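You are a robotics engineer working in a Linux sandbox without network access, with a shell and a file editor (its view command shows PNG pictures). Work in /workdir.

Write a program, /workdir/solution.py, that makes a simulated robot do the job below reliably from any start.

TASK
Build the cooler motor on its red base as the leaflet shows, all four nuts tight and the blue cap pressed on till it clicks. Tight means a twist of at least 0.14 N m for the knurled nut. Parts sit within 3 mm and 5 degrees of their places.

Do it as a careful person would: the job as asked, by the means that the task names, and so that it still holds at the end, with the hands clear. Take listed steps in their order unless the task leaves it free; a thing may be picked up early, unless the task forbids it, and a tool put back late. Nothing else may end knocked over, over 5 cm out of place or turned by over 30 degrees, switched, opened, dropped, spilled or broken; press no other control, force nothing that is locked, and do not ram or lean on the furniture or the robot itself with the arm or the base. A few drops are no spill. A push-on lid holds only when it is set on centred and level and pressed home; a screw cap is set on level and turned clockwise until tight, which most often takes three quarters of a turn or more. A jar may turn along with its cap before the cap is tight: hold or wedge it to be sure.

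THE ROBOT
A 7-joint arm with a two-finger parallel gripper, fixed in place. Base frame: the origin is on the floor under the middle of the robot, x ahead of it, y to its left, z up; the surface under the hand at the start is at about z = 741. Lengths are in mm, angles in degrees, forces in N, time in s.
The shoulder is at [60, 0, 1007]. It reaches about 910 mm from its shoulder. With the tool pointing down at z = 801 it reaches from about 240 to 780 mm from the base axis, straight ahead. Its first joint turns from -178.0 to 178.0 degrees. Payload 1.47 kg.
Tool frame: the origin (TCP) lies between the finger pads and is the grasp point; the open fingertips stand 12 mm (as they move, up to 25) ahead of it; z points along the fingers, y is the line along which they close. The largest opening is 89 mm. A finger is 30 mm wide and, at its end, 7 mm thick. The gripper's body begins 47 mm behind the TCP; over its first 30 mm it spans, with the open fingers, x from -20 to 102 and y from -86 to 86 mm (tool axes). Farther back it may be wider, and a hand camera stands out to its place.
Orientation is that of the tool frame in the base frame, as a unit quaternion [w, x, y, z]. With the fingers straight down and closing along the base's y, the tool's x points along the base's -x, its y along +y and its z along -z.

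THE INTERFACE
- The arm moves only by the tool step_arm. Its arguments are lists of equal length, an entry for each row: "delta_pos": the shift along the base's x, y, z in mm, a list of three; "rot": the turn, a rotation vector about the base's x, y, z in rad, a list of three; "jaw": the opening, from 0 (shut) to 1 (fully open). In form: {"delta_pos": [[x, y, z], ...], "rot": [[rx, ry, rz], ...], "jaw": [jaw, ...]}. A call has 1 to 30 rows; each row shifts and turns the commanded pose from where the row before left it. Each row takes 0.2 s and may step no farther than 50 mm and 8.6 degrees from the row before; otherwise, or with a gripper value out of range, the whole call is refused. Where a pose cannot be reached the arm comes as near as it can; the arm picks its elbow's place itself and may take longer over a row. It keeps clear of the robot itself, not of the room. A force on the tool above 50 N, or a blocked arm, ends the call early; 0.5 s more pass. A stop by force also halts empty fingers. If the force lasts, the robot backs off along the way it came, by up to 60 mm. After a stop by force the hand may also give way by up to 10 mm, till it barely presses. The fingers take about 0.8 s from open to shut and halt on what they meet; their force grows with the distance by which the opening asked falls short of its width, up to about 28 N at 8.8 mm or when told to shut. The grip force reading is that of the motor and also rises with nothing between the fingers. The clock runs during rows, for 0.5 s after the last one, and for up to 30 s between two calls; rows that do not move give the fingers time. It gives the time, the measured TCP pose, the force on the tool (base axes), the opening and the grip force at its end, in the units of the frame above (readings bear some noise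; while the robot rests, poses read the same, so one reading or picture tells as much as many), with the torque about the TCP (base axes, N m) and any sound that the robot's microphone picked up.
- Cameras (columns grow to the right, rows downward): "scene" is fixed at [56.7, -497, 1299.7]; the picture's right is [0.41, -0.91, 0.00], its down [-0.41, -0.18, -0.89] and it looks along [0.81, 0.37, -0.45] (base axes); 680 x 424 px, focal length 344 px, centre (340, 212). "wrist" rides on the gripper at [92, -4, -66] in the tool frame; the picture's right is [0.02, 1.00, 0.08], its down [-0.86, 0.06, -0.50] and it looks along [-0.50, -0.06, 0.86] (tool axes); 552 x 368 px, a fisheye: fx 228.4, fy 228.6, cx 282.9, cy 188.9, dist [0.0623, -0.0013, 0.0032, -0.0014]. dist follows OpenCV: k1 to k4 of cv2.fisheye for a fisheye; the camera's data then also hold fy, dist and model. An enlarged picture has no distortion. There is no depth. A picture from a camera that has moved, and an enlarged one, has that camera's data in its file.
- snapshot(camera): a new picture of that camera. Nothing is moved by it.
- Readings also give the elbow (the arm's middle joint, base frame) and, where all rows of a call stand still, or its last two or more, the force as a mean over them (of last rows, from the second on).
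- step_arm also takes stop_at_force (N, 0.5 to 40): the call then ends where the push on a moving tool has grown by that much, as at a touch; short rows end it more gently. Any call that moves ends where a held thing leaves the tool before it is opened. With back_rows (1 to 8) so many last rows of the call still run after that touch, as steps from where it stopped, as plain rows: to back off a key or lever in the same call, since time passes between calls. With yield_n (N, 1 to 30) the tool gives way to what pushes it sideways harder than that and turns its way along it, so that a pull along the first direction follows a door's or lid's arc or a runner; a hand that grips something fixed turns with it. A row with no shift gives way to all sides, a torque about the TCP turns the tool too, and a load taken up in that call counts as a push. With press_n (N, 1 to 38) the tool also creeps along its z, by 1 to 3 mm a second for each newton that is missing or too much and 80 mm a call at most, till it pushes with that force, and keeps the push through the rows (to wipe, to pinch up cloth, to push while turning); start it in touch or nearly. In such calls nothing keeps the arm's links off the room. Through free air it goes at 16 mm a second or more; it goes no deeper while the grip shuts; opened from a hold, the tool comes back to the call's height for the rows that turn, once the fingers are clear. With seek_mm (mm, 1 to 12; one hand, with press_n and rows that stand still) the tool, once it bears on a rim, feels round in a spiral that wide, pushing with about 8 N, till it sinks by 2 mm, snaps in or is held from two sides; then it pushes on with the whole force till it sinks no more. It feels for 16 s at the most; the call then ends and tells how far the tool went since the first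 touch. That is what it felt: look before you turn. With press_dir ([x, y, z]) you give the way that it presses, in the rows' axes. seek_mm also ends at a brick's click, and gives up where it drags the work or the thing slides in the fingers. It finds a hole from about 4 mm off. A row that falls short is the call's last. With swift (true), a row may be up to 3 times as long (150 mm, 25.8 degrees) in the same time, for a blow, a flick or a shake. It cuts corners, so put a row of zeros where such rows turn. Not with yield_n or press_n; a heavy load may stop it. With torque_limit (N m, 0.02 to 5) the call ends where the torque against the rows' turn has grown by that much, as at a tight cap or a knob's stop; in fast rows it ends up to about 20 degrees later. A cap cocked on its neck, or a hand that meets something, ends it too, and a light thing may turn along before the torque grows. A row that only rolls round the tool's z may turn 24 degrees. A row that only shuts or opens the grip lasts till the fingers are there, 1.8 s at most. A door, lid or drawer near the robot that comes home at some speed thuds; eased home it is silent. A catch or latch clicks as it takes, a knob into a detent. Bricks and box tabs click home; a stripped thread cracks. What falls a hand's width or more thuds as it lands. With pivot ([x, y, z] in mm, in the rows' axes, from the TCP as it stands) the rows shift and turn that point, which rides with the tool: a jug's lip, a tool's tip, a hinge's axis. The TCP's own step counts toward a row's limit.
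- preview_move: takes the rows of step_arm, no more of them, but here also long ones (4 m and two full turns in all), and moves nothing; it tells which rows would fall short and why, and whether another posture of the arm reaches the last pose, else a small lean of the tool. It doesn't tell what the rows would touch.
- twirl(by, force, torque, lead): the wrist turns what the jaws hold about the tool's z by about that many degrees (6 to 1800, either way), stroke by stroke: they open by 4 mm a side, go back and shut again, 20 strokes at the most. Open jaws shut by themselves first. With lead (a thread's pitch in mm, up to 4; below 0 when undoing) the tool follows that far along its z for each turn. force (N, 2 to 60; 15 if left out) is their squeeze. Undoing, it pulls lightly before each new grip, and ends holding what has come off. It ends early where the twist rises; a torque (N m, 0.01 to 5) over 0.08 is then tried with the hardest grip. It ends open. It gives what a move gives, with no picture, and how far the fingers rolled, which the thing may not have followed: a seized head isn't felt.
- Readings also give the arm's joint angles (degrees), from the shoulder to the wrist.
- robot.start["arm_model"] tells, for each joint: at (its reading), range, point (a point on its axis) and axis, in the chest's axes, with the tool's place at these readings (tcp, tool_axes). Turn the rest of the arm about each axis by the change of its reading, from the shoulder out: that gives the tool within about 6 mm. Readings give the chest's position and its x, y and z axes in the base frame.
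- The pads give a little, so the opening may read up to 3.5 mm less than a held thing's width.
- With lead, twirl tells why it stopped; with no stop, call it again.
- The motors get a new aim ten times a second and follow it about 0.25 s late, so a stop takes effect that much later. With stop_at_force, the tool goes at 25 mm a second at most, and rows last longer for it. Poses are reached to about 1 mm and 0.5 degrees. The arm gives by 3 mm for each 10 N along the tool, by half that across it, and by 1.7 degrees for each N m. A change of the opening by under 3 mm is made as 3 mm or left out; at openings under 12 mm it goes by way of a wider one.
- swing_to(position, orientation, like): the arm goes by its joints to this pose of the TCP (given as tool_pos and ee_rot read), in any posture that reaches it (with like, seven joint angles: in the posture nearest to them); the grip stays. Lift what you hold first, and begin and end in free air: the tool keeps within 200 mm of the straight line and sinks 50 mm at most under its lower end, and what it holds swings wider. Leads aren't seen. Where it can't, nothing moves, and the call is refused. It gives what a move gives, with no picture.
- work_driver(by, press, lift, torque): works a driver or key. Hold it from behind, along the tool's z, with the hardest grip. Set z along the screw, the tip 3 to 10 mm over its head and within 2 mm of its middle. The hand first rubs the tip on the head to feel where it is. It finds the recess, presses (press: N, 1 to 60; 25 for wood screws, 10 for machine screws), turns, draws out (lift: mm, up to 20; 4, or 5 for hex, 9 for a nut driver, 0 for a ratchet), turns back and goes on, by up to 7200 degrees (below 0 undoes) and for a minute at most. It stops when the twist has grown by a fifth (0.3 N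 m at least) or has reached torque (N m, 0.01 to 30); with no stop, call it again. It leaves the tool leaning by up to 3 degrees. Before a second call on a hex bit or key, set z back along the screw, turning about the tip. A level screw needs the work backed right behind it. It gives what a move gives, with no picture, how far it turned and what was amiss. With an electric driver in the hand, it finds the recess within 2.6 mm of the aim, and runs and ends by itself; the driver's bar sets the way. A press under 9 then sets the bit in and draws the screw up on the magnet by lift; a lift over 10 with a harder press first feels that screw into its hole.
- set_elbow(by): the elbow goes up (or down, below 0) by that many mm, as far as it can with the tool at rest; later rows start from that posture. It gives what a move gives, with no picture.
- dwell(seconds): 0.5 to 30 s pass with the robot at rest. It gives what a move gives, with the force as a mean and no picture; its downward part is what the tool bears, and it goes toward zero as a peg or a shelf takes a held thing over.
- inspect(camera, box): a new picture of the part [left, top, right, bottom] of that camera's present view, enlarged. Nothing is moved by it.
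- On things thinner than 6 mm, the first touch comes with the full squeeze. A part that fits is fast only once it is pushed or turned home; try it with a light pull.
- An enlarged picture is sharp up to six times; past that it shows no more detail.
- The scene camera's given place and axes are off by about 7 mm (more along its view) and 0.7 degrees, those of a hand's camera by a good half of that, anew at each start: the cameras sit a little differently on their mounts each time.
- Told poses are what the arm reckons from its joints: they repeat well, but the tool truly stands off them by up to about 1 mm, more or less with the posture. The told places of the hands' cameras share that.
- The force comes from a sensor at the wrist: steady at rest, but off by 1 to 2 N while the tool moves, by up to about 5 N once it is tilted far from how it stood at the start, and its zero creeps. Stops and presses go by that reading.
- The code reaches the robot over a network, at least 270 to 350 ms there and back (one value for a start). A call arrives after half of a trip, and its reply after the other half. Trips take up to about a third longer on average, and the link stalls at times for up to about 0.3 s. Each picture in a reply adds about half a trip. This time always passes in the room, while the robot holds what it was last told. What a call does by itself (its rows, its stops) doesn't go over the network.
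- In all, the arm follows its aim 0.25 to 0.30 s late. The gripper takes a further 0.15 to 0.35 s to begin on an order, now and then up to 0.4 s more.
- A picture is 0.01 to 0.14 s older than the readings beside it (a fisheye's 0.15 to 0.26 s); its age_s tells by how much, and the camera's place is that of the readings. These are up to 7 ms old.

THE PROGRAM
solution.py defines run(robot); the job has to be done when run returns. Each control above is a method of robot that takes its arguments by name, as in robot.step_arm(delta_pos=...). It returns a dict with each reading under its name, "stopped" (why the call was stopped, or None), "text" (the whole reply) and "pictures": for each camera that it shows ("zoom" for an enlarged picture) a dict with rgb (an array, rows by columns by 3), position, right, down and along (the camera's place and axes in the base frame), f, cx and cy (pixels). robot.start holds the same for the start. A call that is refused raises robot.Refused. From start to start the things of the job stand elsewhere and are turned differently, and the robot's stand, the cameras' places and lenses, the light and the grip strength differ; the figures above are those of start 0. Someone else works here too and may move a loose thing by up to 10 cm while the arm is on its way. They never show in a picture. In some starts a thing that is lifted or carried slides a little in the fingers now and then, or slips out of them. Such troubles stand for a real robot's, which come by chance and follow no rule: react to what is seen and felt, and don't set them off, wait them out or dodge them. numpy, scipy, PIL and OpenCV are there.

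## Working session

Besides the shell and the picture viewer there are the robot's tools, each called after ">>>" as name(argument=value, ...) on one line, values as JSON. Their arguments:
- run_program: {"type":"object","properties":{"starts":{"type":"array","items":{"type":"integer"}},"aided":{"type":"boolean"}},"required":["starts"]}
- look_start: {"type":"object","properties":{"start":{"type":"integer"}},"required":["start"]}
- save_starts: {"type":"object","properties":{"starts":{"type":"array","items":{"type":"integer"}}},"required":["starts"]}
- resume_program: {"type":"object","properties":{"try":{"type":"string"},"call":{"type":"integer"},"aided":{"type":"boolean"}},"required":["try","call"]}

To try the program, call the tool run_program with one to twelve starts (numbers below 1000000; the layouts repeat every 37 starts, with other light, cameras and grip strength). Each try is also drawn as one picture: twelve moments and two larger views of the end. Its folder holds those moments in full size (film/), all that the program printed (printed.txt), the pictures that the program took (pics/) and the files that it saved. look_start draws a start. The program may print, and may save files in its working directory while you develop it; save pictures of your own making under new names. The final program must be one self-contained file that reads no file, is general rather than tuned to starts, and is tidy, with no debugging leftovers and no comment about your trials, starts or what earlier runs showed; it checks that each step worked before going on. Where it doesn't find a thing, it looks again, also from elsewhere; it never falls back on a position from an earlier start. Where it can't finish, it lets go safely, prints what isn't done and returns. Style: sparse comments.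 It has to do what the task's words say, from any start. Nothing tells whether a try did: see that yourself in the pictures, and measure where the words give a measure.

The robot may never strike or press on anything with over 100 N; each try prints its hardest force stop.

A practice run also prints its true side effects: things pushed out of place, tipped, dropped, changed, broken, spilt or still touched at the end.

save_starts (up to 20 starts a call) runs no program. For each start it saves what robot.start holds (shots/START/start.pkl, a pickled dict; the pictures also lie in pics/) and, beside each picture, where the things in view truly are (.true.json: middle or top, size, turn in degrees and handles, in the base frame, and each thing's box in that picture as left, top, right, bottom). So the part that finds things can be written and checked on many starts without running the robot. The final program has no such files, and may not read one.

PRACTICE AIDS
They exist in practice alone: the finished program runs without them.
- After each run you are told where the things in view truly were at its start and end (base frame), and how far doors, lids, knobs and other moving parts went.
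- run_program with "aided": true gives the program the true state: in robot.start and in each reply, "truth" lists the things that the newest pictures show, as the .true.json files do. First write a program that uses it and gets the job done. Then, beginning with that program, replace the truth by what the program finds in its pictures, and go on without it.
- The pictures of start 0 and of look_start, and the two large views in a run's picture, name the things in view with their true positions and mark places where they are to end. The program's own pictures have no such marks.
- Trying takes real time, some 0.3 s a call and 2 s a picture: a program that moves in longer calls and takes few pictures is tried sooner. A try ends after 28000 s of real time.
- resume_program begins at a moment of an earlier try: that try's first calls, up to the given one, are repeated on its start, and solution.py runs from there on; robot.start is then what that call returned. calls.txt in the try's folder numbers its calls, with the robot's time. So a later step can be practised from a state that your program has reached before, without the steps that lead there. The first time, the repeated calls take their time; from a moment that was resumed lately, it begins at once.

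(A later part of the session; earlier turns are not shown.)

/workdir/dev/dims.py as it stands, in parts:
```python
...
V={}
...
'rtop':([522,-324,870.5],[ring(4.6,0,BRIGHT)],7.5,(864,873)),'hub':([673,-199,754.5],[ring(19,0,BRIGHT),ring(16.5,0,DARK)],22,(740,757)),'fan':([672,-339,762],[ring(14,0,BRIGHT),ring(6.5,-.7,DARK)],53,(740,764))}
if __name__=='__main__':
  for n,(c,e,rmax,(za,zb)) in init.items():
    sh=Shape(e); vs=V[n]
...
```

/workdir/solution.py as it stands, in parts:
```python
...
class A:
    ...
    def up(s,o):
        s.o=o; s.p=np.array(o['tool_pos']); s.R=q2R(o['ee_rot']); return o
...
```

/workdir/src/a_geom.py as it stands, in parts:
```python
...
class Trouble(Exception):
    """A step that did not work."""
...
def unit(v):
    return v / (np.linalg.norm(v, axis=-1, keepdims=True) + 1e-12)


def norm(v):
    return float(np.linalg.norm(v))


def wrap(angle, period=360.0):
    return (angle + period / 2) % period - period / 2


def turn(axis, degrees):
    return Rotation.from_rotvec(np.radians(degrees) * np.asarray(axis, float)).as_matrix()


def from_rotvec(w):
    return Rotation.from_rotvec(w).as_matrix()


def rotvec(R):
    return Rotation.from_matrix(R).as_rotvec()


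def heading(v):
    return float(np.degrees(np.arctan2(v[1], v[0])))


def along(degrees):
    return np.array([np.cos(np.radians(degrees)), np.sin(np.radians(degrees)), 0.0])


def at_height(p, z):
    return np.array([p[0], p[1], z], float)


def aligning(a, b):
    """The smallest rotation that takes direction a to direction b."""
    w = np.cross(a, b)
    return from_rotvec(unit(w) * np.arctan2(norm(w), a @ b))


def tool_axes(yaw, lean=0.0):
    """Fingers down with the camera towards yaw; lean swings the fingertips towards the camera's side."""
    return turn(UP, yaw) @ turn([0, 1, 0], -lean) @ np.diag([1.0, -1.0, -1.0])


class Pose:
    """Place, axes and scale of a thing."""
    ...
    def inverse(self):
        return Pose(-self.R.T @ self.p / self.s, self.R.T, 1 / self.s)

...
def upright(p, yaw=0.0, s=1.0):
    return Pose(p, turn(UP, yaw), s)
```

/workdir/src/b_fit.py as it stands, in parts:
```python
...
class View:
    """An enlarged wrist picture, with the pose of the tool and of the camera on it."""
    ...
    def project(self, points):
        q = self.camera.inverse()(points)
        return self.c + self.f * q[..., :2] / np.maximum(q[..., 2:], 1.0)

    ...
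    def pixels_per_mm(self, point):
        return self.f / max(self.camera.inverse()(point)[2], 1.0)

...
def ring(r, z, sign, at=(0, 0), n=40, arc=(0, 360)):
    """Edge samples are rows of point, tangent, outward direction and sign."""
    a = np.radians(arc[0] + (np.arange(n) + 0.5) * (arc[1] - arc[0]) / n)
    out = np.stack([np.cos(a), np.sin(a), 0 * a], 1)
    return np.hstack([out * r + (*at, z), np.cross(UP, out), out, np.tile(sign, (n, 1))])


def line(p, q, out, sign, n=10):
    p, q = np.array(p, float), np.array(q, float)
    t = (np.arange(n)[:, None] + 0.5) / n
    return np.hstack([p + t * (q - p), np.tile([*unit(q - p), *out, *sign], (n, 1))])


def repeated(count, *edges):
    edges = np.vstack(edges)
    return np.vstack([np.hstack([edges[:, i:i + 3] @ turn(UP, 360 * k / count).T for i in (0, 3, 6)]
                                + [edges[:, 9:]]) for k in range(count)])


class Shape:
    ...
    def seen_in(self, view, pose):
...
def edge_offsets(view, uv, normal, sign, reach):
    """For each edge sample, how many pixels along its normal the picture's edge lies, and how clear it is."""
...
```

View /workdir/pics/a.png

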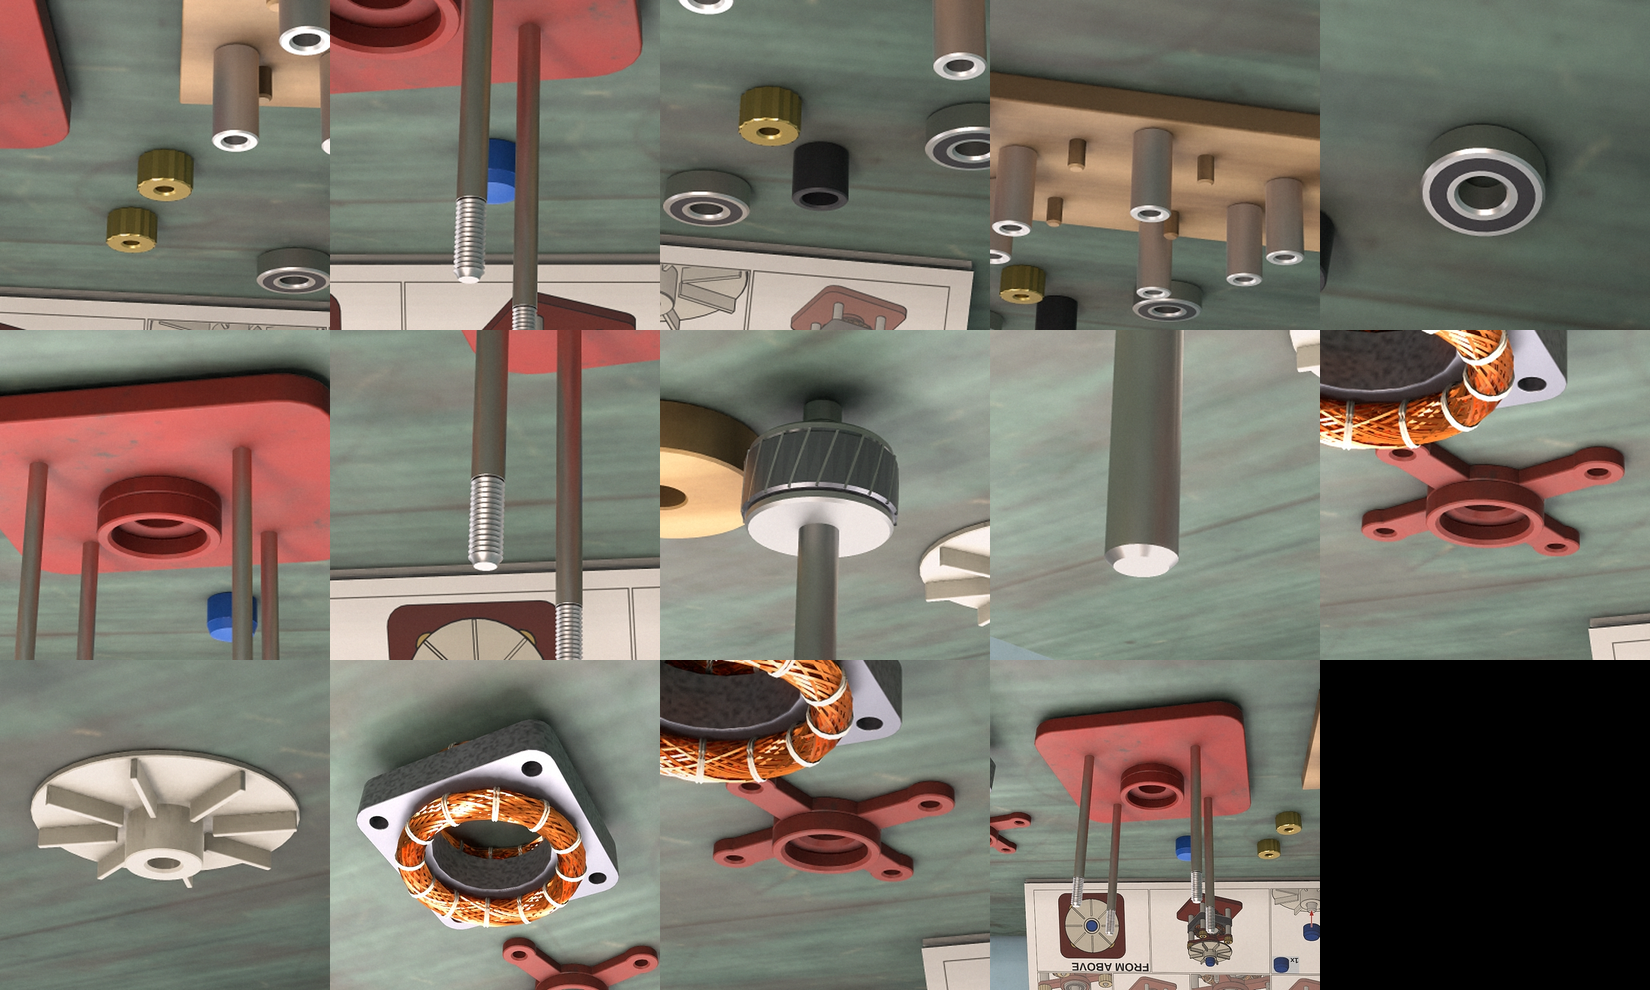

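```bash
cd /workdir && cat > src/c_shapes.py <<'EOF'

# ---------------------------------------------------------------- the parts, in mm at scale 1

PITCH = 32.0
STUD_TOP = 103.8
CORNERS = [(PITCH, PITCH), (-PITCH, PITCH), (-PITCH, -PITCH), (PITCH, -PITCH)]
DIAGONAL, ACROSS = along(45), along(135)

SHAPES = {
    "base": Shape([repeated(4, line((59.4, -44, 9.6), (59.4, 44, 9.6), (1, 0, 0), RED, 16)),
                   repeated(4, ring(14, 9.6, RED, (45.4, 45.4), 4, (0, 90))),
                   repeated(4, ring(1.9, STUD_TOP, BRIGHT, CORNERS[0], 16)),
                   ring(16.8, 26.5, DARK), ring(20, 26, BRIGHT)]),
    "bearing": Shape([ring(12.95, 9.7, DARK, n=60), ring(8.6, 9.7, BRIGHT), ring(6.0, 8.3, DARK, n=24),
                      ring(15.2, 8.6, BRIGHT, n=24)]),
    "spacer": Shape([ring(3.25, 26.0, DARK), ring(6.25, 26.3, BRIGHT)], [(0, 0, 6.25, 1, 25, ANY)]),
    "stator": Shape([repeated(4, ring(3.55, 31.5, DARK, CORNERS[0], 20)),
                     repeated(4, line((40.2, -31, 31.5), (40.2, 31, 31.5), (1, 0, 0), BRIGHT, 14)),
                     repeated(4, ring(8, 31.5, BRIGHT, (32.2, 32.2), 4, (0, 90)))],
                    solids=[(0, 0, 37, 31, 38)]),
    "rotor": Shape([ring(4.33, 128, BRIGHT), ring(20.5, 40, BRIGHT, n=60)],
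                   [(0, 0, 5.85, 42, 125, ANY), (0, 0, 22.4, 19, 35, ANY)], [(0, 0, 5.85, 40, 126)]),
    "bracket": Shape([repeated(4, ring(3.4, 4.8, NOT_RED, CORNERS[0], 16)),
                      repeated(4, ring(8.4, 5.2, RED, CORNERS[0], 14, (-60, 150))),
                      repeated(4, *[line(22 * DIAGONAL + k * 6.7 * ACROSS + 5.2 * UP,
                                         38 * DIAGONAL + k * 6.7 * ACROSS + 5.2 * UP, k * ACROSS, RED, 5) for k in (1, -1)]),
                      ring(16.85, 13.5, DARK), ring(20.05, 13.1, RED)], solids=[(0, 0, 20.2, 5, 13)]),
    "nut": Shape([ring(8.8, 11.85, BRIGHT, n=50), ring(3.25, 11.0, DARK, n=24)]),
    "sleeve": Shape([ring(6.3, 16.7, DARK), ring(9.2, 16.8, ANY), ring(9.2, 0.2, DARK)],
                    [(0, 0, 9.2, 1, 16, DARK)], [(0, 0, 9.2, 0, 16.8)]),
    "fan": Shape([ring(6.0, 20.1, DARK), ring(49.9, 2.5, BRIGHT, n=64), ring(14.3, 20.7, BRIGHT),
                  repeated(8, *[line((20, k * 1.1, 12), (48, k * 1.1, 12), (0, k, 0), BRIGHT, 4) for k in (1, -1)])],
                 solids=[(0, 0, 14.3, 2, 20)] * 0),
    "cap": Shape([ring(9.1, 15.6, BRIGHT), ring(10.7, 11.5, ANY), ring(10.6, 0.4, BLUE)],
                 [(0, 0, 10.7, 1, 11, BLUE)], [(0, 0, 10.6, 0, 11.5), (0, 0, 9.1, 0, 15.6)]),
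}

EOF
cat > dev/dims2.py <<'EOF'
exec(open('/workdir/dev/dims.py').read().split("if __name__=='__main__':\n")[0])
_S=Shape
class Shape(_S):
    def __init__(s,e,*a,**k): _S.__init__(s,e,*a,**k); s.parts=e
exec(open('/workdir/src/c_shapes.py').read())
def draw(v,sh,p,size=400):
    im=cv2.resize(v.rgb.astype('u1'),None,fx=2,fy=2,interpolation=cv2.INTER_CUBIC)
    uv=sh.seen_in(v,p)[1]
    for u in uv: cv2.circle(im,tuple(np.round((u*2+.5)*8).astype(int).tolist()),20,(0,255,0),-1,cv2.LINE_AA,3)
    c=np.clip((uv.min(0)+uv.max(0)),0,1100); h=(uv.max(0)-uv.min(0)).max()*1.25
    return cv2.resize(cv2.getRectSubPix(im,(int(2*h),int(2*h)),tuple(c.tolist())),(size,size),interpolation=cv2.INTER_AREA)
T={'base':([597.8,-33.6],-88,['base','seat']),'bearing':([722,193.3],0,[]),'spacer':([550.4,153.3],0,[]),'stator':([531.4,-166.7],-93,[]),'rotor':([522.1,-324.3],0,['rotor','rtop']),'bracket':([673.7,-198.5],-123,['bracket','hub']),'nut':([689.8,57],0,[]),'sleeve':([751.8,146.7],0,[]),'fan':([672.9,-339.4],-68,[]),'cap':([727.8,-25.7],0,[])}
import sys
ims=[]
for n,(c,yaw,ks) in T.items():
    vs=sum([V[k] for k in ks or [n]],[]); sh=SHAPES[n]
    p=fit(vs,sh,upright([*c,741+(9.75 if n=='spacer' else 0)],yaw,1.013),[1,1,0,0,0,1,0],reach=1.5)
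    print(n,p.p,round(p.yaw,2),'score',round(p.score,2),[round(fit([v],sh,p,[1,1,0,0,0,1,0]).score,2) for v in vs])
    for e in sh.parts:
        e=e.copy(); tot=np.zeros(3)
        for it in range(8):
            J=[];E=[];W=[]
            for v in vs:
                one=_S([e],solids=sh.solids); P,uv,nn,sg,_=one.seen_in(v,p)
                if len(uv)<3: continue
                idx=np.linalg.norm(p(e[:,:3])[None]-P[:,None],axis=2).argmin(1)
                er,w=edge_offsets(v,uv,nn,sg,max(2.5,v.pixels_per_mm(p.p)*(1.2 if it<3 else .5)))
                rad=unit(e[idx,:3]*[1,1,0])@p.R.T
                J.append(np.stack([((v.project(P+.1*d)-uv)*nn).sum(1)*10 for d in (e[idx,6:9]@p.R.T,UP,rad*(abs(e[:,6:8]*unit(e[:,:2])).sum(1).min()<.6 and len(e)>60))],1));E.append(er);W.append(w/(1+er**2))
            J=np.vstack(J);E=np.concatenate(E);W=np.concatenate(W)
            x=np.linalg.solve(J.T@(J*W[:,None])+np.eye(3),J.T@(W*E)); tot+=x
            e[:,:3]+=(x[0]*e[:,6:9]+x[1]*UP+x[2]*unit(e[:,:3]*[1,1,0]))
        print('    n%d z%.1f'%(len(e),e[0,2]),'dout,dz,drad',tot,'w %.2f'%W.mean())
    if n in sys.argv: ims+=[draw(vs[k],sh,p) for k in (1,2)]
cv2.imwrite('/workdir/pics/a.png',np.vstack([np.hstack(ims[i:i+4]) for i in range(0,len(ims),4)])[...,::-1])
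EOF
python3 dev/dims2.py base stator rotor bracket fan cap
```

```text
base [597.65 -34.01 741.  ] -88.13 score 0.44 [0.47, 0.59, 0.51, 0.47, 0.54, 0.48, 0.52, 0.53, 0.28, 0.56, 0.46, 0.44]
    n64 z12.4 dout,dz,drad [0.32 2.77 0.  ] w 0.68
    n16 z12.5 dout,dz,drad [-0.04  2.9   0.  ] w 0.70
    n64 z103.9 dout,dz,drad [-0.03  0.06  0.  ] w 0.44
    n40 z26.3 dout,dz,drad [-0.2  -0.23  0.  ] w 0.55
    n40 z25.7 dout,dz,drad [-0.13 -0.3   0.  ] w 0.55
bearing [721.99 193.34 741.  ] 0.0 score 0.54 [0.83, 0.84, 0.86, 0.86, 0.85]
    n60 z9.8 dout,dz,drad [-0.03  0.07  0.  ] w 0.54
    n40 z9.8 dout,dz,drad [0.02 0.07 0.  ] w 0.54
    n24 z8.3 dout,dz,drad [-0.01  0.02  0.  ] w 0.52
    n24 z8.6 dout,dz,drad [0.08 0.02 0.  ] w 0.52
spacer [550.51 153.24 750.75] -0.0 score 0.55 [0.79, 0.74, 0.81, 0.81, 0.83, 0.71]
    n40 z25.8 dout,dz,drad [-0.01 -0.22  0.  ] w 0.54
    n40 z26.0 dout,dz,drad [-0.11 -0.25  0.  ] w 0.51
stator [ 531.98 -166.36  741.  ] -93.04 score 0.23 [0.36, 0.36, 0.36, 0.29, 0.15]
    n80 z29.2 dout,dz,drad [-0.06 -2.3   0.  ] w 0.37
    n56 z29.6 dout,dz,drad [-0.09 -1.87  0.  ] w 0.48
    n16 z29.0 dout,dz,drad [-0.14 -2.49  0.  ] w 0.45
rotor [ 522.13 -324.35  741.  ] -0.0 score 0.43 [0.47, 0.55, 0.45, 0.52, 0.41, 0.5, 0.42, 0.66, 0.62, 0.78, 0.74, 0.68]
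    n40 z128.0 dout,dz,drad [-0.01 -0.    0.  ] w 0.55
    n60 z40.7 dout,dz,drad [-0.34  0.69  0.  ] w 0.61
bracket [ 673.76 -198.54  741.  ] -123.43 score 0.53 [0.59, 0.64, 0.67, 0.67, 0.7, 0.62, 0.65, 0.63, 0.51, 0.64, 0.6, 0.6]
    n64 z4.8 dout,dz,drad [ 0.12 -0.04  0.  ] w 0.45
    n56 z5.4 dout,dz,drad [-0.02  0.25  0.  ] w 0.53
    n40 z5.7 dout,dz,drad [0.26 0.45 0.  ] w 0.60
    n40 z13.6 dout,dz,drad [-0.02  0.1   0.  ] w 0.59
    n40 z13.1 dout,dz,drad [-0.03 -0.03  0.  ] w 0.55
nut [689.72  57.09 741.  ] -0.0 score 0.58 [0.9, 0.91, 0.86, 0.71, 0.89, 0.65]
    n50 z11.8 dout,dz,drad [-0.   -0.06  0.  ] w 0.54
    n24 z10.9 dout,dz,drad [ 0.01 -0.12  0.  ] w 0.56
sleeve [751.53 146.86 741.  ] -0.0 score 0.48 [0.54, 0.59, 0.53, 0.59, 0.55, 0.59]Traceback (most recent call last):
  File "/workdir/dev/dims2.py", line 30, in <module>
    J=np.vstack(J);E=np.concatenate(E);W=np.concatenate(W)
    return _nx.concatenate(arrs, 0, dtype=dtype, casting=casting)
           ~~~~~~~~~~~~~~~^^^^^^^^^^^^^^^^^^^^^^^^^^^^^^^^^^^^^^^
ValueError: need at least one array to concatenate
```

View /workdir/pics/a.png

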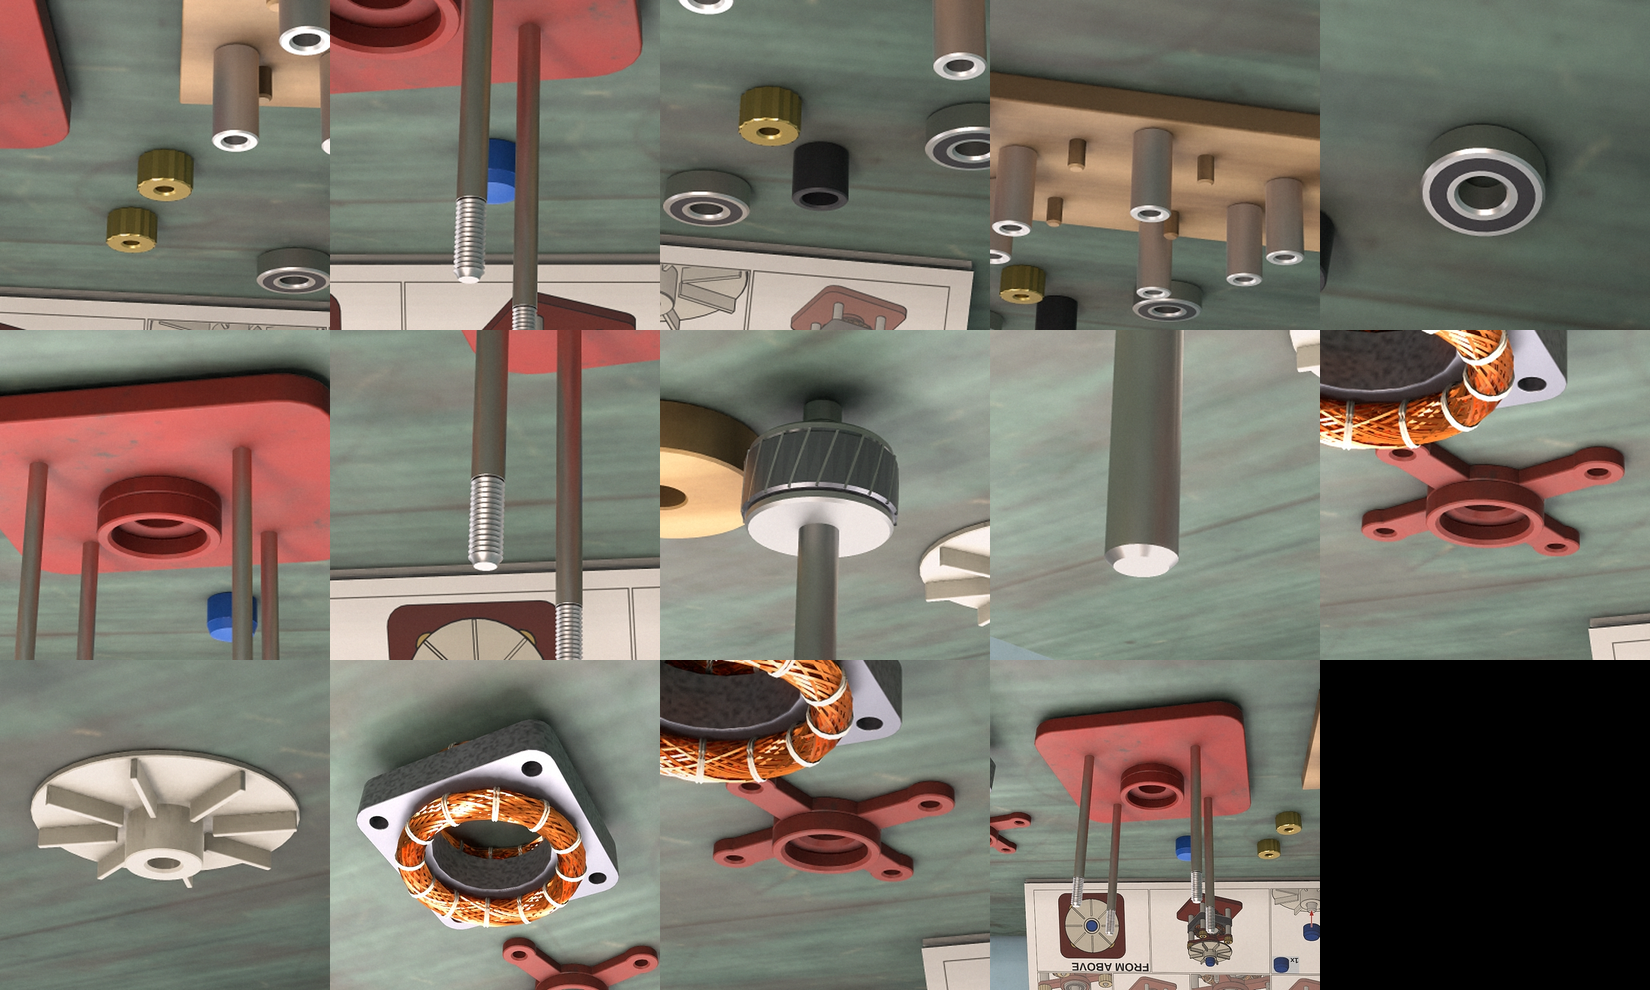

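```bash
cd /workdir && python3 - <<'EOF'
s=open('src/c_shapes.py').read()
s=s.replace("(59.4, -44, 9.6), (59.4, 44, 9.6)","(59.7, -44, 12.4), (59.7, 44, 12.4)").replace("ring(14, 9.6, RED, (45.4, 45.4)","ring(14.8, 12.4, RED, (44.9, 44.9)").replace("ring(16.8, 26.5, DARK), ring(20, 26, BRIGHT)","ring(16.8, 26.3, DARK), ring(20, 25.8, BRIGHT)")
s=s.replace("31.5","29.3").replace("solids=[(0, 0, 37, 31, 38)]","solids=[(0, 0, 36.5, 29, 38)]").replace("ring(20.5, 40,","ring(20.2, 40.6,").replace("ring(3.4, 4.8","ring(3.5, 4.8").replace("5.2","5.5").replace("6.7 *","6.95 *")
s=s.replace("ring(3.25, 26.0, DARK), ring(6.25, 26.3","ring(3.25, 25.8, DARK), ring(6.15, 26.1").replace("9.7, DARK","9.75, DARK").replace("9.7, BRIGHT","9.75, BRIGHT").replace("ring(15.2,","ring(15.25,")
open('src/c_shapes.py','w').write(s)
s=open('dev/dims2.py').read()
s=s.replace("            J=np.vstack(J);","            if not J: W=np.zeros(1); break\n            J=np.vstack(J);").replace("for it in range(8)","for it in range(8 if n not in ('sleeve','cap') else 1)").replace("if it<3 else","if it<3 and n!='sleeve' else")
s=s.replace("for n,(c,yaw,ks) in T.items():\n","for n,(c,yaw,ks) in T.items():\n    if n not in sys.argv: continue\n")
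open('dev/dims2.py','w').write(s)
EOF
python3 dev/dims2.py base stator rotor sleeve fan cap
```

```text
base [597.77 -33.96 741.  ] -88.22 score 0.62 [0.72, 0.77, 0.72, 0.74, 0.74, 0.71, 0.53, 0.56, 0.52, 0.58, 0.52, 0.62]
    n64 z12.3 dout,dz,drad [ 0.04 -0.09  0.  ] w 0.72
    n16 z12.4 dout,dz,drad [-0.19  0.03  0.  ] w 0.76
    n64 z103.8 dout,dz,drad [-0.02  0.    0.  ] w 0.45
    n40 z26.1 dout,dz,drad [-0.19 -0.15  0.  ] w 0.61
    n40 z25.6 dout,dz,drad [-0.14 -0.22  0.  ] w 0.56
stator [ 531.94 -166.83  741.  ] -93.12 score 0.54 [0.61, 0.56, 0.62, 0.66, 0.6]
    n80 z28.9 dout,dz,drad [-0.01 -0.35  0.  ] w 0.48
    n56 z29.2 dout,dz,drad [-0.03 -0.14  0.  ] w 0.64
    n16 z28.9 dout,dz,drad [-0.24 -0.4   0.  ] w 0.62
rotor [ 522.14 -324.36  741.  ] 0.0 score 0.62 [0.95, 0.87, 0.72, 0.84, 0.79, 0.69, 0.93, 0.86, 0.77, 0.86, 0.74, 0.68]
    n40 z128.0 dout,dz,drad [-0.01 -0.01  0.  ] w 0.56
    n60 z40.7 dout,dz,drad [-0.04  0.08  0.  ] w 0.62
sleeve [751.53 146.86 741.  ] -0.0 score 0.48 [0.54, 0.59, 0.53, 0.59, 0.55, 0.59]
    n40 z16.6 dout,dz,drad [-0.04 -0.1   0.  ] w 0.40
    n40 z16.8 dout,dz,drad [0.   0.02 0.  ] w 0.46
    n40 z0.2 dout,dz,drad [0.03 0.04 0.  ] w 0.50
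fan [ 672.89 -339.12  741.  ] -68.04 score 0.58 [0.91, 0.74, 0.71, 0.7, 0.65, 0.51]
    n40 z20.1 dout,dz,drad [0.07 0.   0.  ] w 0.66
    n64 z2.6 dout,dz,drad [-0.02  0.05  0.  ] w 0.65
    n40 z20.8 dout,dz,drad [0.06 0.07 0.  ] w 0.63
    n64 z10.5 dout,dz,drad [-0.07 -1.54  0.43] w 0.64
cap [727.9  -25.79 741.  ] -0.0 score 0.48 [0.81, 0.79, 0.8, 0.76, 0.69, 0.29]
    n40 z15.6 dout,dz,drad [ 0.01 -0.03  0.  ] w 0.48
    n40 z11.4 dout,dz,drad [-0.   -0.08  0.  ] w 0.43
    n40 z0.3 dout,dz,drad [-0.04 -0.08  0.  ] w 0.42
```

View /workdir/pics/a.png

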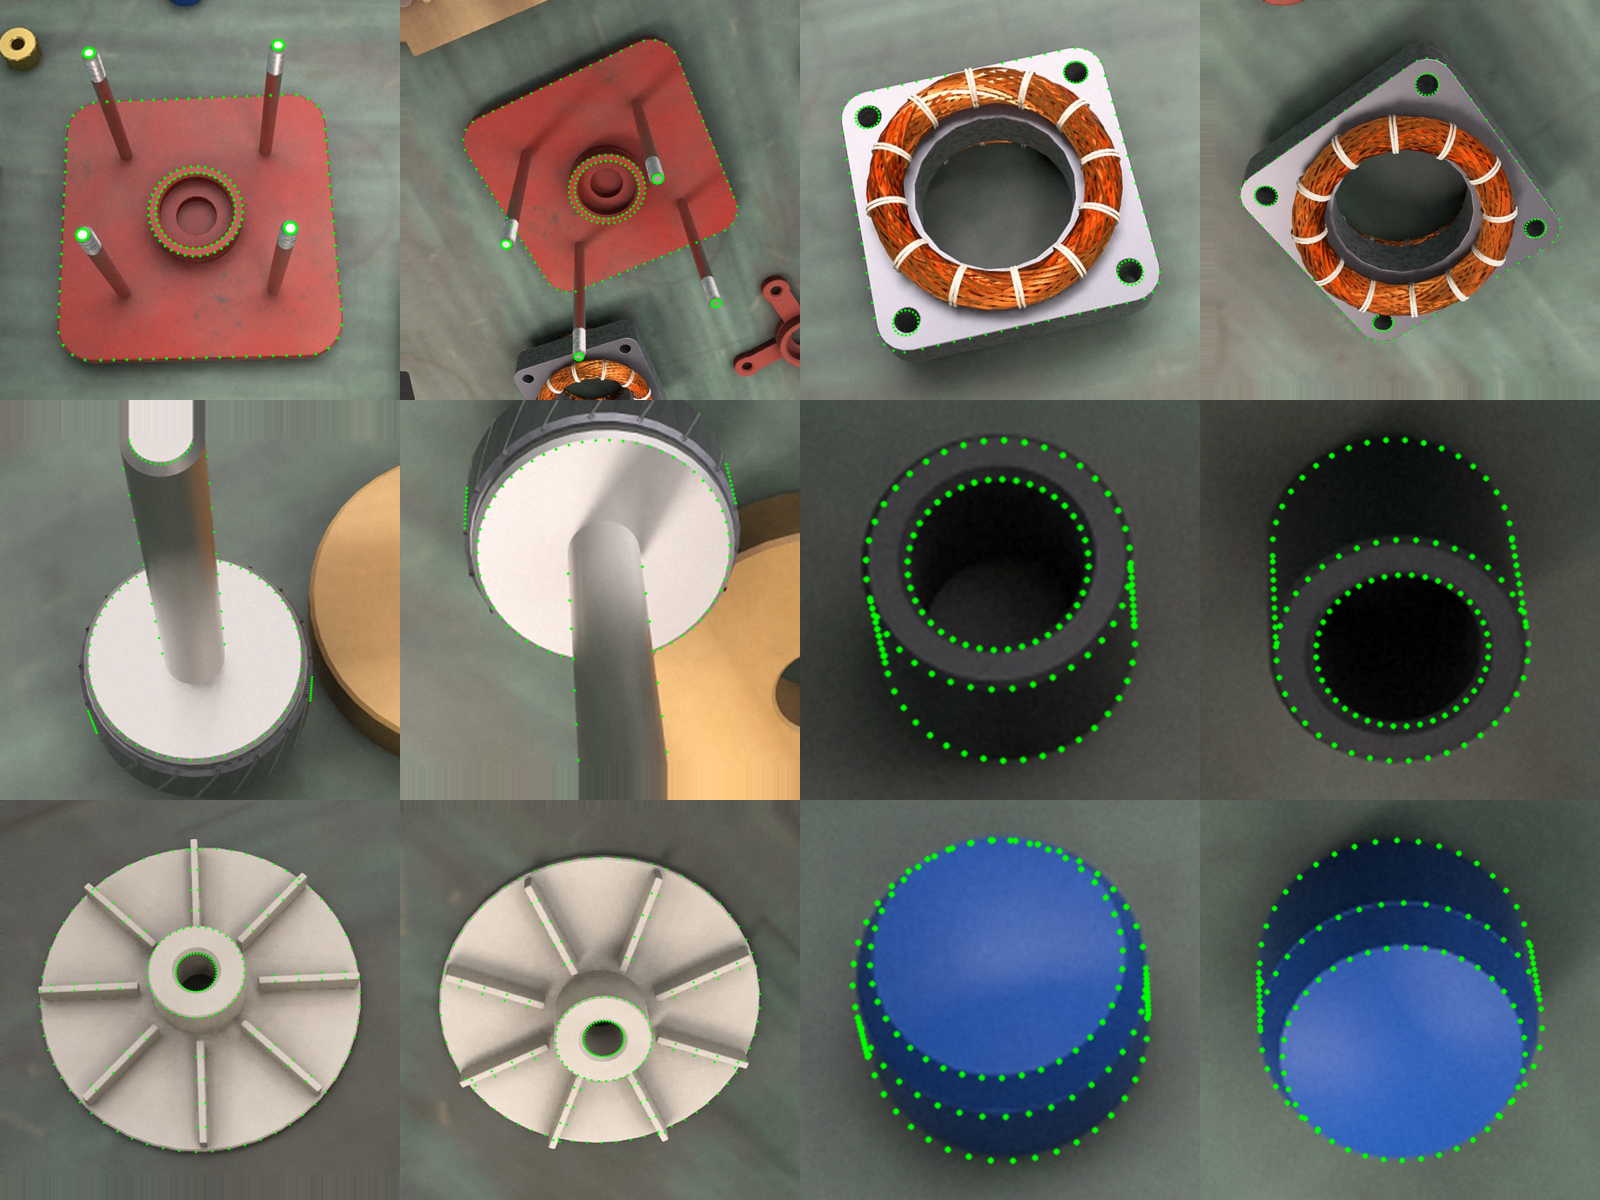

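```bash
cd /workdir && python3 - <<'EOF'
s=open('src/c_shapes.py').read()
s=s.replace("12.4","12.3").replace("ring(14.8, 12.3, RED, (44.9, 44.9)","ring(15.2, 12.3, RED, (44.5, 44.5)").replace("ring(16.8, 26.3, DARK), ring(20, 25.8, BRIGHT)","ring(16.6, 26.1, DARK), ring(19.85, 25.6, BRIGHT)")
s=s.replace("29.3","29.0").replace("ring(8, 29.0, BRIGHT, (32.2, 32.2)","ring(8.7, 29.0, BRIGHT, (31.5, 31.5)").replace("k * 1.1, 12)","k * 1.05, 10.5)").replace("""for k in (1, -1)])],
                 solids=[(0, 0, 14.3, 2, 20)] * 0),""","for k in (1, -1)])]),")
s=s.replace("ring(6.3, 16.7, DARK), ring(9.2, 16.8, ANY)","ring(6.3, 16.75, DARK), ring(9.2, 16.8, ANY)").replace("[(0, 0, 9.2, 0, 16.8)]","[(0, 0, 9.2, 0, 16)]")
open('src/c_shapes.py','w').write(s)
EOF
cat > src/d_arm.py <<'EOF'

# ---------------------------------------------------------------- the arm

SHOULDER = np.array([60.0, 0.0, 1007.0])
FULL_OPEN = 88.7


def azimuth(p):
    return heading(p - SHOULDER)


def stretch(p, R):
    """How far the wrist is from the shoulder at this tool pose; the straight arm measures 649 mm."""
    d = p - 247 * R[:, 2] - SHOULDER
    axial = d @ R[:, 2]
    return float(np.hypot(axial, norm(d - axial * R[:, 2]) - 76))


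def lean_and_yaw(pose):
    lean = aligning(-UP, pose.R[:, 2])
    outward = azimuth(pose.p)
    return rotvec(lean), outward + wrap(heading(lean.T @ pose.R[:, 0]) - outward)


def camera_pose(picture):
    axes = np.array([picture["right"], picture["down"], picture["along"]]).T
    return Pose(picture["position"], Rotation.from_matrix(axes).as_matrix())


class Arm:
    def __init__(self, robot):
        self.robot = robot
        self.read(robot.start)
        self.aim, self.samples = self.tool, 1
        self.jaw = min(1.0, self.width / FULL_OPEN)
        self.lens = robot.snapshot(camera="wrist")["pictures"]["wrist"]
        self.told_mount = self.mount = self.tool.inverse() @ camera_pose(self.lens)

    def read(self, reply):
        w, x, y, z = reply["ee_rot"]
        self.tool = Pose(reply["tool_pos"], Rotation.from_quat([x, y, z, w]).as_matrix())
        self.width = reply["grip_width"]
        self.force = np.array(reply["wrist_force"], float)
        self.reply = reply
        return reply

    def lost_aim(self):
        self.aim, self.samples = self.tool, 0

    def rows(self, poses, **options):
        """Runs through the poses; the aim is kept in step with where the arm lands on average."""
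        for i in range(0, len(poses), 30):
            chain = [self.aim] + poses[i:i + 30]
            reply = self.read(self.robot.step_arm(
                delta_pos=[(b.p - a.p).tolist() for a, b in zip(chain, chain[1:])],
                rot=[rotvec(b.R @ a.R.T).round(7).tolist() for a, b in zip(chain, chain[1:])],
                jaw=[self.jaw] * (len(chain) - 1), **options))
            self.aim = chain[-1]
            if reply["stopped"] or "press_n" in options or norm(self.tool.p - self.aim.p) > 5:
                self.lost_aim()
                break
            if not options and norm(chain[-1].p - chain[0].p) > 2:
                self.samples = min(self.samples + 1, 6)
                self.aim = Pose(self.aim.p + (self.tool.p - self.aim.p) / self.samples,
                                from_rotvec(rotvec(self.tool.R @ self.aim.R.T) / self.samples) @ self.aim.R)
        return reply

    def path(self, p, R, step, ease=True):
        start, goal = self.aim, Pose(p, self.aim.R if R is None else R)
        (lean0, yaw0), (lean1, yaw1) = lean_and_yaw(start), lean_and_yaw(goal)
        rows = max(norm(goal.p - start.p) / step, np.hypot(yaw1 - yaw0, np.degrees(norm(lean1 - lean0))) / 7, 0.01)
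        speeds = np.ones(int(np.ceil(rows)))
        if ease and rows * step > 8:
            speeds = np.r_[0.3, 0.7, np.ones(int(np.ceil(max(rows - 2, 0)))), 0.65, 0.3, 0.05]
        return [Pose(start.p + t * (goal.p - start.p),
                     from_rotvec(lean0 + t * (lean1 - lean0)) @ tool_axes(yaw0 + t * (yaw1 - yaw0)))
                for t in np.cumsum(speeds) / speeds.sum()]

    def go(self, p, R=None, step=45):
        """A straight move through free air."""
        poses = self.path(p, R, step)
        reply = self.rows(poses + poses[-1:])
        if norm(self.tool.p - p) > 6:
            raise Trouble(f"the arm stopped on its way: {reply['stopped'] or 'out of reach'}")

    def feel(self, p, force, step=4.0):
        """A slow move that ends at a touch; tells whether it did."""
        poses = self.path(p, None, step, ease=False)
        return bool(self.rows(poses, stop_at_force=force)["stopped"])

    def rise(self, z, step=45):
        if z > self.aim.p[2] + 1:
            self.go(at_height(self.aim.p, z), step=step)

    def grip(self, width):
        self.jaw = float(np.clip(width / FULL_OPEN, 0, 1))
        self.rows([self.aim] * 2)
        return self.width

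    def weigh(self):
        self.read(self.robot.dwell(seconds=0.5))
        return self.force

    def unwind(self, p, R):
        """Goes by the joints into the plain posture, with the elbow up."""
        outward = azimuth(p)
        x, y, z, w = Rotation.from_matrix(R).as_quat().tolist()
        like = [outward, 20, 0, 90, 0, 70, outward - lean_and_yaw(Pose(p, R))[1]]
        self.read(self.robot.swing_to(position=np.asarray(p, float).tolist(), orientation=[w, x, y, z], like=like))
        self.aim, self.samples = Pose(p, R), 3
        if self.reply["stopped"] or norm(self.tool.p - p) > 3:
            self.lost_aim()

    def look(self, point, radius):
        """An enlarged picture of a ball round the point."""
        lens = self.lens
        centre = (self.tool @ self.mount).inverse()(point)
        side = aligning(UP, unit(centre))
        q = centre + radius * np.array([along(a) for a in range(0, 360, 30)]) @ side.T
        theta = np.arctan2(np.hypot(q[:, 0], q[:, 1]), q[:, 2])
        bent = theta * (1 + sum(k * theta ** (2 * i + 2) for i, k in enumerate(lens["dist"])))
        uv = unit(q[:, :2]) * bent[:, None] * (lens["f"], lens["fy"]) + (lens["cx"], lens["cy"])
        size = np.array(lens["rgb"].shape[1::-1])
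        low = np.clip(uv.min(0), 0, size - 24)
        high = np.clip(uv.max(0), low + 24, size)
        reply = self.robot.inspect(camera="wrist", box=[int(round(v)) for v in (*low, *high)])
        picture = reply["pictures"]["zoom"]
        return View(picture, camera_pose(picture) @ self.told_mount.inverse(), self.mount, self.width)

EOF
cat > dev/e5.py <<'EOF'
import pickle
def run(robot):
    a=Arm(robot); log=[]
    def look(tag,P,r):
        v=a.look(np.array(P,float),r)
        log.append((tag,dict(rgb=v.rgb.astype('u1'),f=v.f,cx=v.c[0]+.5,cy=v.c[1]+.5),v.tool.__dict__,v.mount.__dict__,v.width,a.tool.__dict__)); print(tag,a.reply['joint angles'])
    R=tool_axes(0,25)
    a.unwind(np.array([500,0,1060.]),R)
    look('wide',[650,0,741],230)
    for x,y,tiles in [(470,0,[(520,0)]),(470,-280,[(520,-220),(520,-420)]),(680,-260,[(790,-220),(790,-420)]),(690,0,[(790,0)]),(680,260,[(790,220),(790,420)]),(470,280,[(520,220),(520,420)])]:
        a.go(np.array([x,y,1060.]),R)
        for t in tiles: look('tile',[*t,741],165)
    b=np.array([x for x in robot.start['truth'] if 'base' in x['name']][0]['centre'],float)
    az=azimuth(b)
    for out,side,h,spin,lean in [(-60,60,240,0,0),(-30,0,210,80,0),(-90,0,240,160,0),(-20,0,290,60,20),(-20,-70,210,0,22),(-30,20,200,-80,0),(-20,-40,210,-160,0)]:
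        p=at_height(b,741+h)+out*along(az)+side*along(az+90)
        a.go(p,tool_axes(az,lean)@turn(UP,-spin))
        look('cal',b,95)
    pickle.dump((log,robot.start['truth']),open('survey.pkl','wb'))
    print('.'*3000)
EOF
cat src/[a-d]*.py dev/e5.py > solution.py
```

```text
(no output)
```

>>> run_program(starts=[0,1,6], aided=true)

```text
start 0: the program ran to its end; ended at 57 s after 33 calls; force stops 0; side effects: none; picture: runs/009_start0/film.png
truly, at the start (base frame, mm): motor base middle [597.0, -34.0, 793.0], turned -88.0 degrees; sealed bearing middle [785.0, 108.0, 746.0], turned -67.0 degrees; sealed bearing middle [722.0, 193.0, 746.0], turned -78.0 degrees; stud spacer middle [576.0, 204.0, 764.0], turned -118.0 degrees; stud spacer middle [550.0, 153.0, 764.0], turned 134.0 degrees; stud spacer middle [573.0, 112.0, 764.0], turned -122.0 degrees; stud spacer middle [546.0, 93.0, 764.0], turned 80.0 degrees; stud spacer middle [600.0, 196.0, 764.0], turned 86.0 degrees; stud spacer middle [623.0, 168.0, 764.0], turned 132.0 degrees; stud spacer middle [601.0, 108.0, 764.0], turned 9.0 degrees; stud spacer middle [599.0, 78.0, 764.0], turned 132.0 degrees; rewound stator middle [531.0, -167.0, 762.0], turned -93.0 degrees; motor rotor middle [522.0, -324.0, 806.0], turned -114.0 degrees; bearing bracket middle [673.0, -199.0, 748.0], turned -123.0 degrees; shaft sleeve middle [751.0, 147.0, 750.0], turned -81.0 degrees; cooling fan middle [672.0, -339.0, 751.0], turned -68.0 degrees
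truly, at the end (base frame, mm): motor base middle [597.0, -34.0, 793.0], turned -88.0 degrees; sealed bearing middle [785.0, 108.0, 746.0], turned -67.0 degrees; sealed bearing middle [722.0, 193.0, 746.0], turned -78.0 degrees; stud spacer middle [576.0, 204.0, 764.0], turned -118.0 degrees; stud spacer middle [550.0, 153.0, 764.0], turned 134.0 degrees; stud spacer middle [573.0, 112.0, 764.0], turned -122.0 degrees; stud spacer middle [546.0, 93.0, 764.0], turned 80.0 degrees; stud spacer middle [600.0, 196.0, 764.0], turned 86.0 degrees; stud spacer middle [623.0, 168.0, 764.0], turned 132.0 degrees; stud spacer middle [601.0, 108.0, 764.0], turned 9.0 degrees; stud spacer middle [599.0, 78.0, 764.0], turned 132.0 degrees; rewound stator middle [531.0, -167.0, 762.0], turned -93.0 degrees; motor rotor middle [522.0, -324.0, 806.0], turned -114.0 degrees; bearing bracket middle [673.0, -199.0, 748.0], turned -123.0 degrees; shaft sleeve middle [751.0, 147.0, 750.0], turned -81.0 degrees; cooling fan middle [672.0, -339.0, 751.0], turned -68.0 degrees
..............................................................................................................................................................................................................................................................................................................................................................................................................................................................................................................................................................................................................................................................................................................................................................................................................................................................................................................................................................................................................................................................................................................................................................................................................................................................................................................................................................................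.....................................................................................................................................................................................................................................................................................................................................................................................................................................................................................................................................................................................................................................................................................................................................................................................................................................................................................................................................................................................................................................................................................................................................................................................................................

start 1: the program ran to its end; ended at 57 s after 33 calls; force stops 0; side effects: none; picture: runs/009_start1/film.png
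truly, at the start (base frame, mm): motor base middle [606.0, -10.0, 795.0], turned -92.0 degrees; sealed bearing middle [790.0, 80.0, 748.0], turned -96.0 degrees; sealed bearing middle [721.0, 239.0, 748.0], turned -72.0 degrees; stud spacer middle [591.0, 227.0, 766.0], turned -148.0 degrees; stud spacer middle [583.0, 200.0, 766.0], turned -143.0 degrees; stud spacer middle [571.0, 122.0, 766.0], turned -133.0 degrees; stud spacer middle [586.0, 102.0, 766.0], turned 175.0 degrees; stud spacer middle [626.0, 231.0, 766.0], turned 17.0 degrees; stud spacer middle [622.0, 192.0, 766.0], turned -137.0 degrees; stud spacer middle [609.0, 152.0, 766.0], turned 134.0 degrees; stud spacer middle [638.0, 105.0, 766.0], turned -107.0 degrees; rewound stator middle [471.0, -82.0, 764.0], turned -81.0 degrees; motor rotor middle [604.0, -361.0, 760.0], turned -121.0 degrees; bearing bracket middle [688.0, -221.0, 750.0], turned -92.0 degrees; shaft sleeve middle [727.0, 121.0, 752.0], turned -78.0 degrees; cooling fan middle [779.0, -322.0, 754.0], turned -81.0 degrees
truly, at the end (base frame, mm): motor base middle [606.0, -10.0, 795.0], turned -92.0 degrees; sealed bearing middle [790.0, 80.0, 748.0], turned -96.0 degrees; sealed bearing middle [721.0, 239.0, 748.0], turned -72.0 degrees; stud spacer middle [591.0, 227.0, 766.0], turned -148.0 degrees; stud spacer middle [583.0, 200.0, 766.0], turned -143.0 degrees; stud spacer middle [571.0, 122.0, 766.0], turned -133.0 degrees; stud spacer middle [586.0, 102.0, 766.0], turned 175.0 degrees; stud spacer middle [626.0, 231.0, 766.0], turned 17.0 degrees; stud spacer middle [622.0, 192.0, 766.0], turned -137.0 degrees; stud spacer middle [609.0, 152.0, 766.0], turned 134.0 degrees; stud spacer middle [638.0, 105.0, 766.0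], turned -107.0 degrees; rewound stator middle [471.0, -82.0, 764.0], turned -81.0 degrees; motor rotor middle [604.0, -361.0, 760.0], turned -121.0 degrees; bearing bracket middle [688.0, -221.0, 750.0], turned -92.0 degrees; shaft sleeve middle [727.0, 121.0, 752.0], turned -78.0 degrees; cooling fan middle [779.0, -322.0, 754.0], turned -81.0 degrees
...........................................................................................................................................................................................................................................................................................................................................................................................................................................................................................................................................................................................................................................................................................................................................................................................................................................................................................................................................................................................................................................................................................................................................................................................................................................................................................................................................................................................................................................................................................................................................................................................................................................................................................................................................................................................................................................................................................................................................................................................................................................................................................................................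........................................................................................................................................................................................................................................................................................................................................................................................................................................................................

start 6: the program ran to its end; ended at 58 s after 33 calls; force stops 0; side effects: none; picture: runs/009_start6/film.png
truly, at the start (base frame, mm): motor base middle [616.0, -76.0, 783.0], turned -94.0 degrees; sealed bearing middle [754.0, 53.0, 736.0], turned -98.0 degrees; sealed bearing middle [773.0, 166.0, 736.0], turned -110.0 degrees; stud spacer middle [593.0, 161.0, 754.0], turned -115.0 degrees; stud spacer middle [549.0, 131.0, 754.0], turned 38.0 degrees; stud spacer middle [556.0, 100.0, 754.0], turned 18.0 degrees; stud spacer middle [508.0, 58.0, 754.0], turned 127.0 degrees; stud spacer middle [632.0, 148.0, 754.0], turned 66.0 degrees; stud spacer middle [604.0, 102.0, 754.0], turned 137.0 degrees; stud spacer middle [570.0, 76.0, 754.0], turned 145.0 degrees; stud spacer middle [571.0, 25.0, 754.0], turned 61.0 degrees; rewound stator middle [510.0, -215.0, 752.0], turned -133.0 degrees; motor rotor middle [602.0, -412.0, 748.0], turned -139.0 degrees; bearing bracket middle [819.0, -315.0, 738.0], turned -102.0 degrees; shaft sleeve middle [826.0, 229.0, 740.0], turned -110.0 degrees; cooling fan middle [640.0, -249.0, 742.0], turned -69.0 degrees
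truly, at the end (base frame, mm): motor base middle [616.0, -76.0, 783.0], turned -94.0 degrees; sealed bearing middle [754.0, 53.0, 736.0], turned -98.0 degrees; sealed bearing middle [773.0, 166.0, 736.0], turned -110.0 degrees; stud spacer middle [593.0, 161.0, 754.0], turned -115.0 degrees; stud spacer middle [549.0, 131.0, 754.0], turned 38.0 degrees; stud spacer middle [556.0, 100.0, 754.0], turned 18.0 degrees; stud spacer middle [508.0, 58.0, 754.0], turned 127.0 degrees; stud spacer middle [632.0, 148.0, 754.0], turned 66.0 degrees; stud spacer middle [604.0, 102.0, 754.0], turned 137.0 degrees; stud spacer middle [570.0, 76.0, 754.0], turned 145.0 degrees; stud spacer middle [571.0, 25.0, 754.0], turned 61.0 degrees; rewound stator middle [510.0, -215.0, 752.0], turned -133.0 degrees; motor rotor middle [602.0, -412.0, 748.0], turned -139.0 degrees; bearing bracket middle [819.0, -315.0, 738.0], turned -102.0 degrees; shaft sleeve middle [826.0, 229.0, 740.0], turned -110.0 degrees; cooling fan middle [640.0, -249.0, 742.0], turned -69.0 degrees
..............................................................................................................................................................................................................................................................................................................................................................................................................................................................................................................................................................................................................................................................................................................................................................................................................................................................................................................................................................................................................................................................................................................................................................................................................................................................................................................................................................................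.....................................................................................................................................................................................................................................................................................................................................................................................................................................................................................................................................................................................................................................................................................................................................................................................................................................................................................................................................................................................................................................................................................................................................................................................................................
```

```bash
cd /workdir; ls runs; head -18 runs/009_start0/printed.txt
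```

```text
003_start0
004_start0
005_start0
006_start0
007_start0
008_start0
009_start0
009_start1
009_start6
wide [0.4, -26.0, -0.4, 135.6, 0.0, 45.6, 0.1]
tile [0.4, -32.4, -0.5, 140.2, -0.1, 47.4, 0.0]
tile [-1.8, -14.2, -35.0, 121.4, 8.8, 50.5, -42.0]
tile [-1.8, -14.2, -35.0, 121.4, 8.8, 50.5, -42.0]
tile [-2.2, 24.2, -30.7, 81.1, 28.3, 57.7, -39.6]
tile [-2.2, 24.2, -30.7, 81.1, 28.3, 57.7, -39.6]
tile [23.3, 12.2, -25.9, 97.0, 7.8, 47.2, -5.1]
tile [43.2, 22.6, -22.2, 82.4, -2.0, 53.6, 25.0]
tile [43.2, 22.6, -22.2, 82.4, -2.0, 53.6, 25.0]
tile [55.9, -11.6, -14.2, 120.6, -24.0, 53.8, 53.1]
tile [55.9, -11.6, -14.2, 120.6, -24.0, 53.8, 53.1]
cal [44.5, 2.1, -41.5, 112.7, 1.5, 65.5, 6.2]
cal [35.3, 10.8, -41.6, 109.6, 8.1, 62.7, -85.9]
cal [34.1, -6.0, -36.5, 119.9, -3.7, 64.7, -156.8]
cal [25.2, -7.5, -27.7, 120.5, -5.0, 46.4, -56.6]
cal [17.5, -1.9, -29.5, 129.8, 4.4, 30.2, -12.0]
cal [27.8, 10.1, -31.0, 110.6, 6.0, 60.8, 78.0]
cal [28.5, 13.2, -39.8, 106.9, 9.5, 63.3, 148.7]
```

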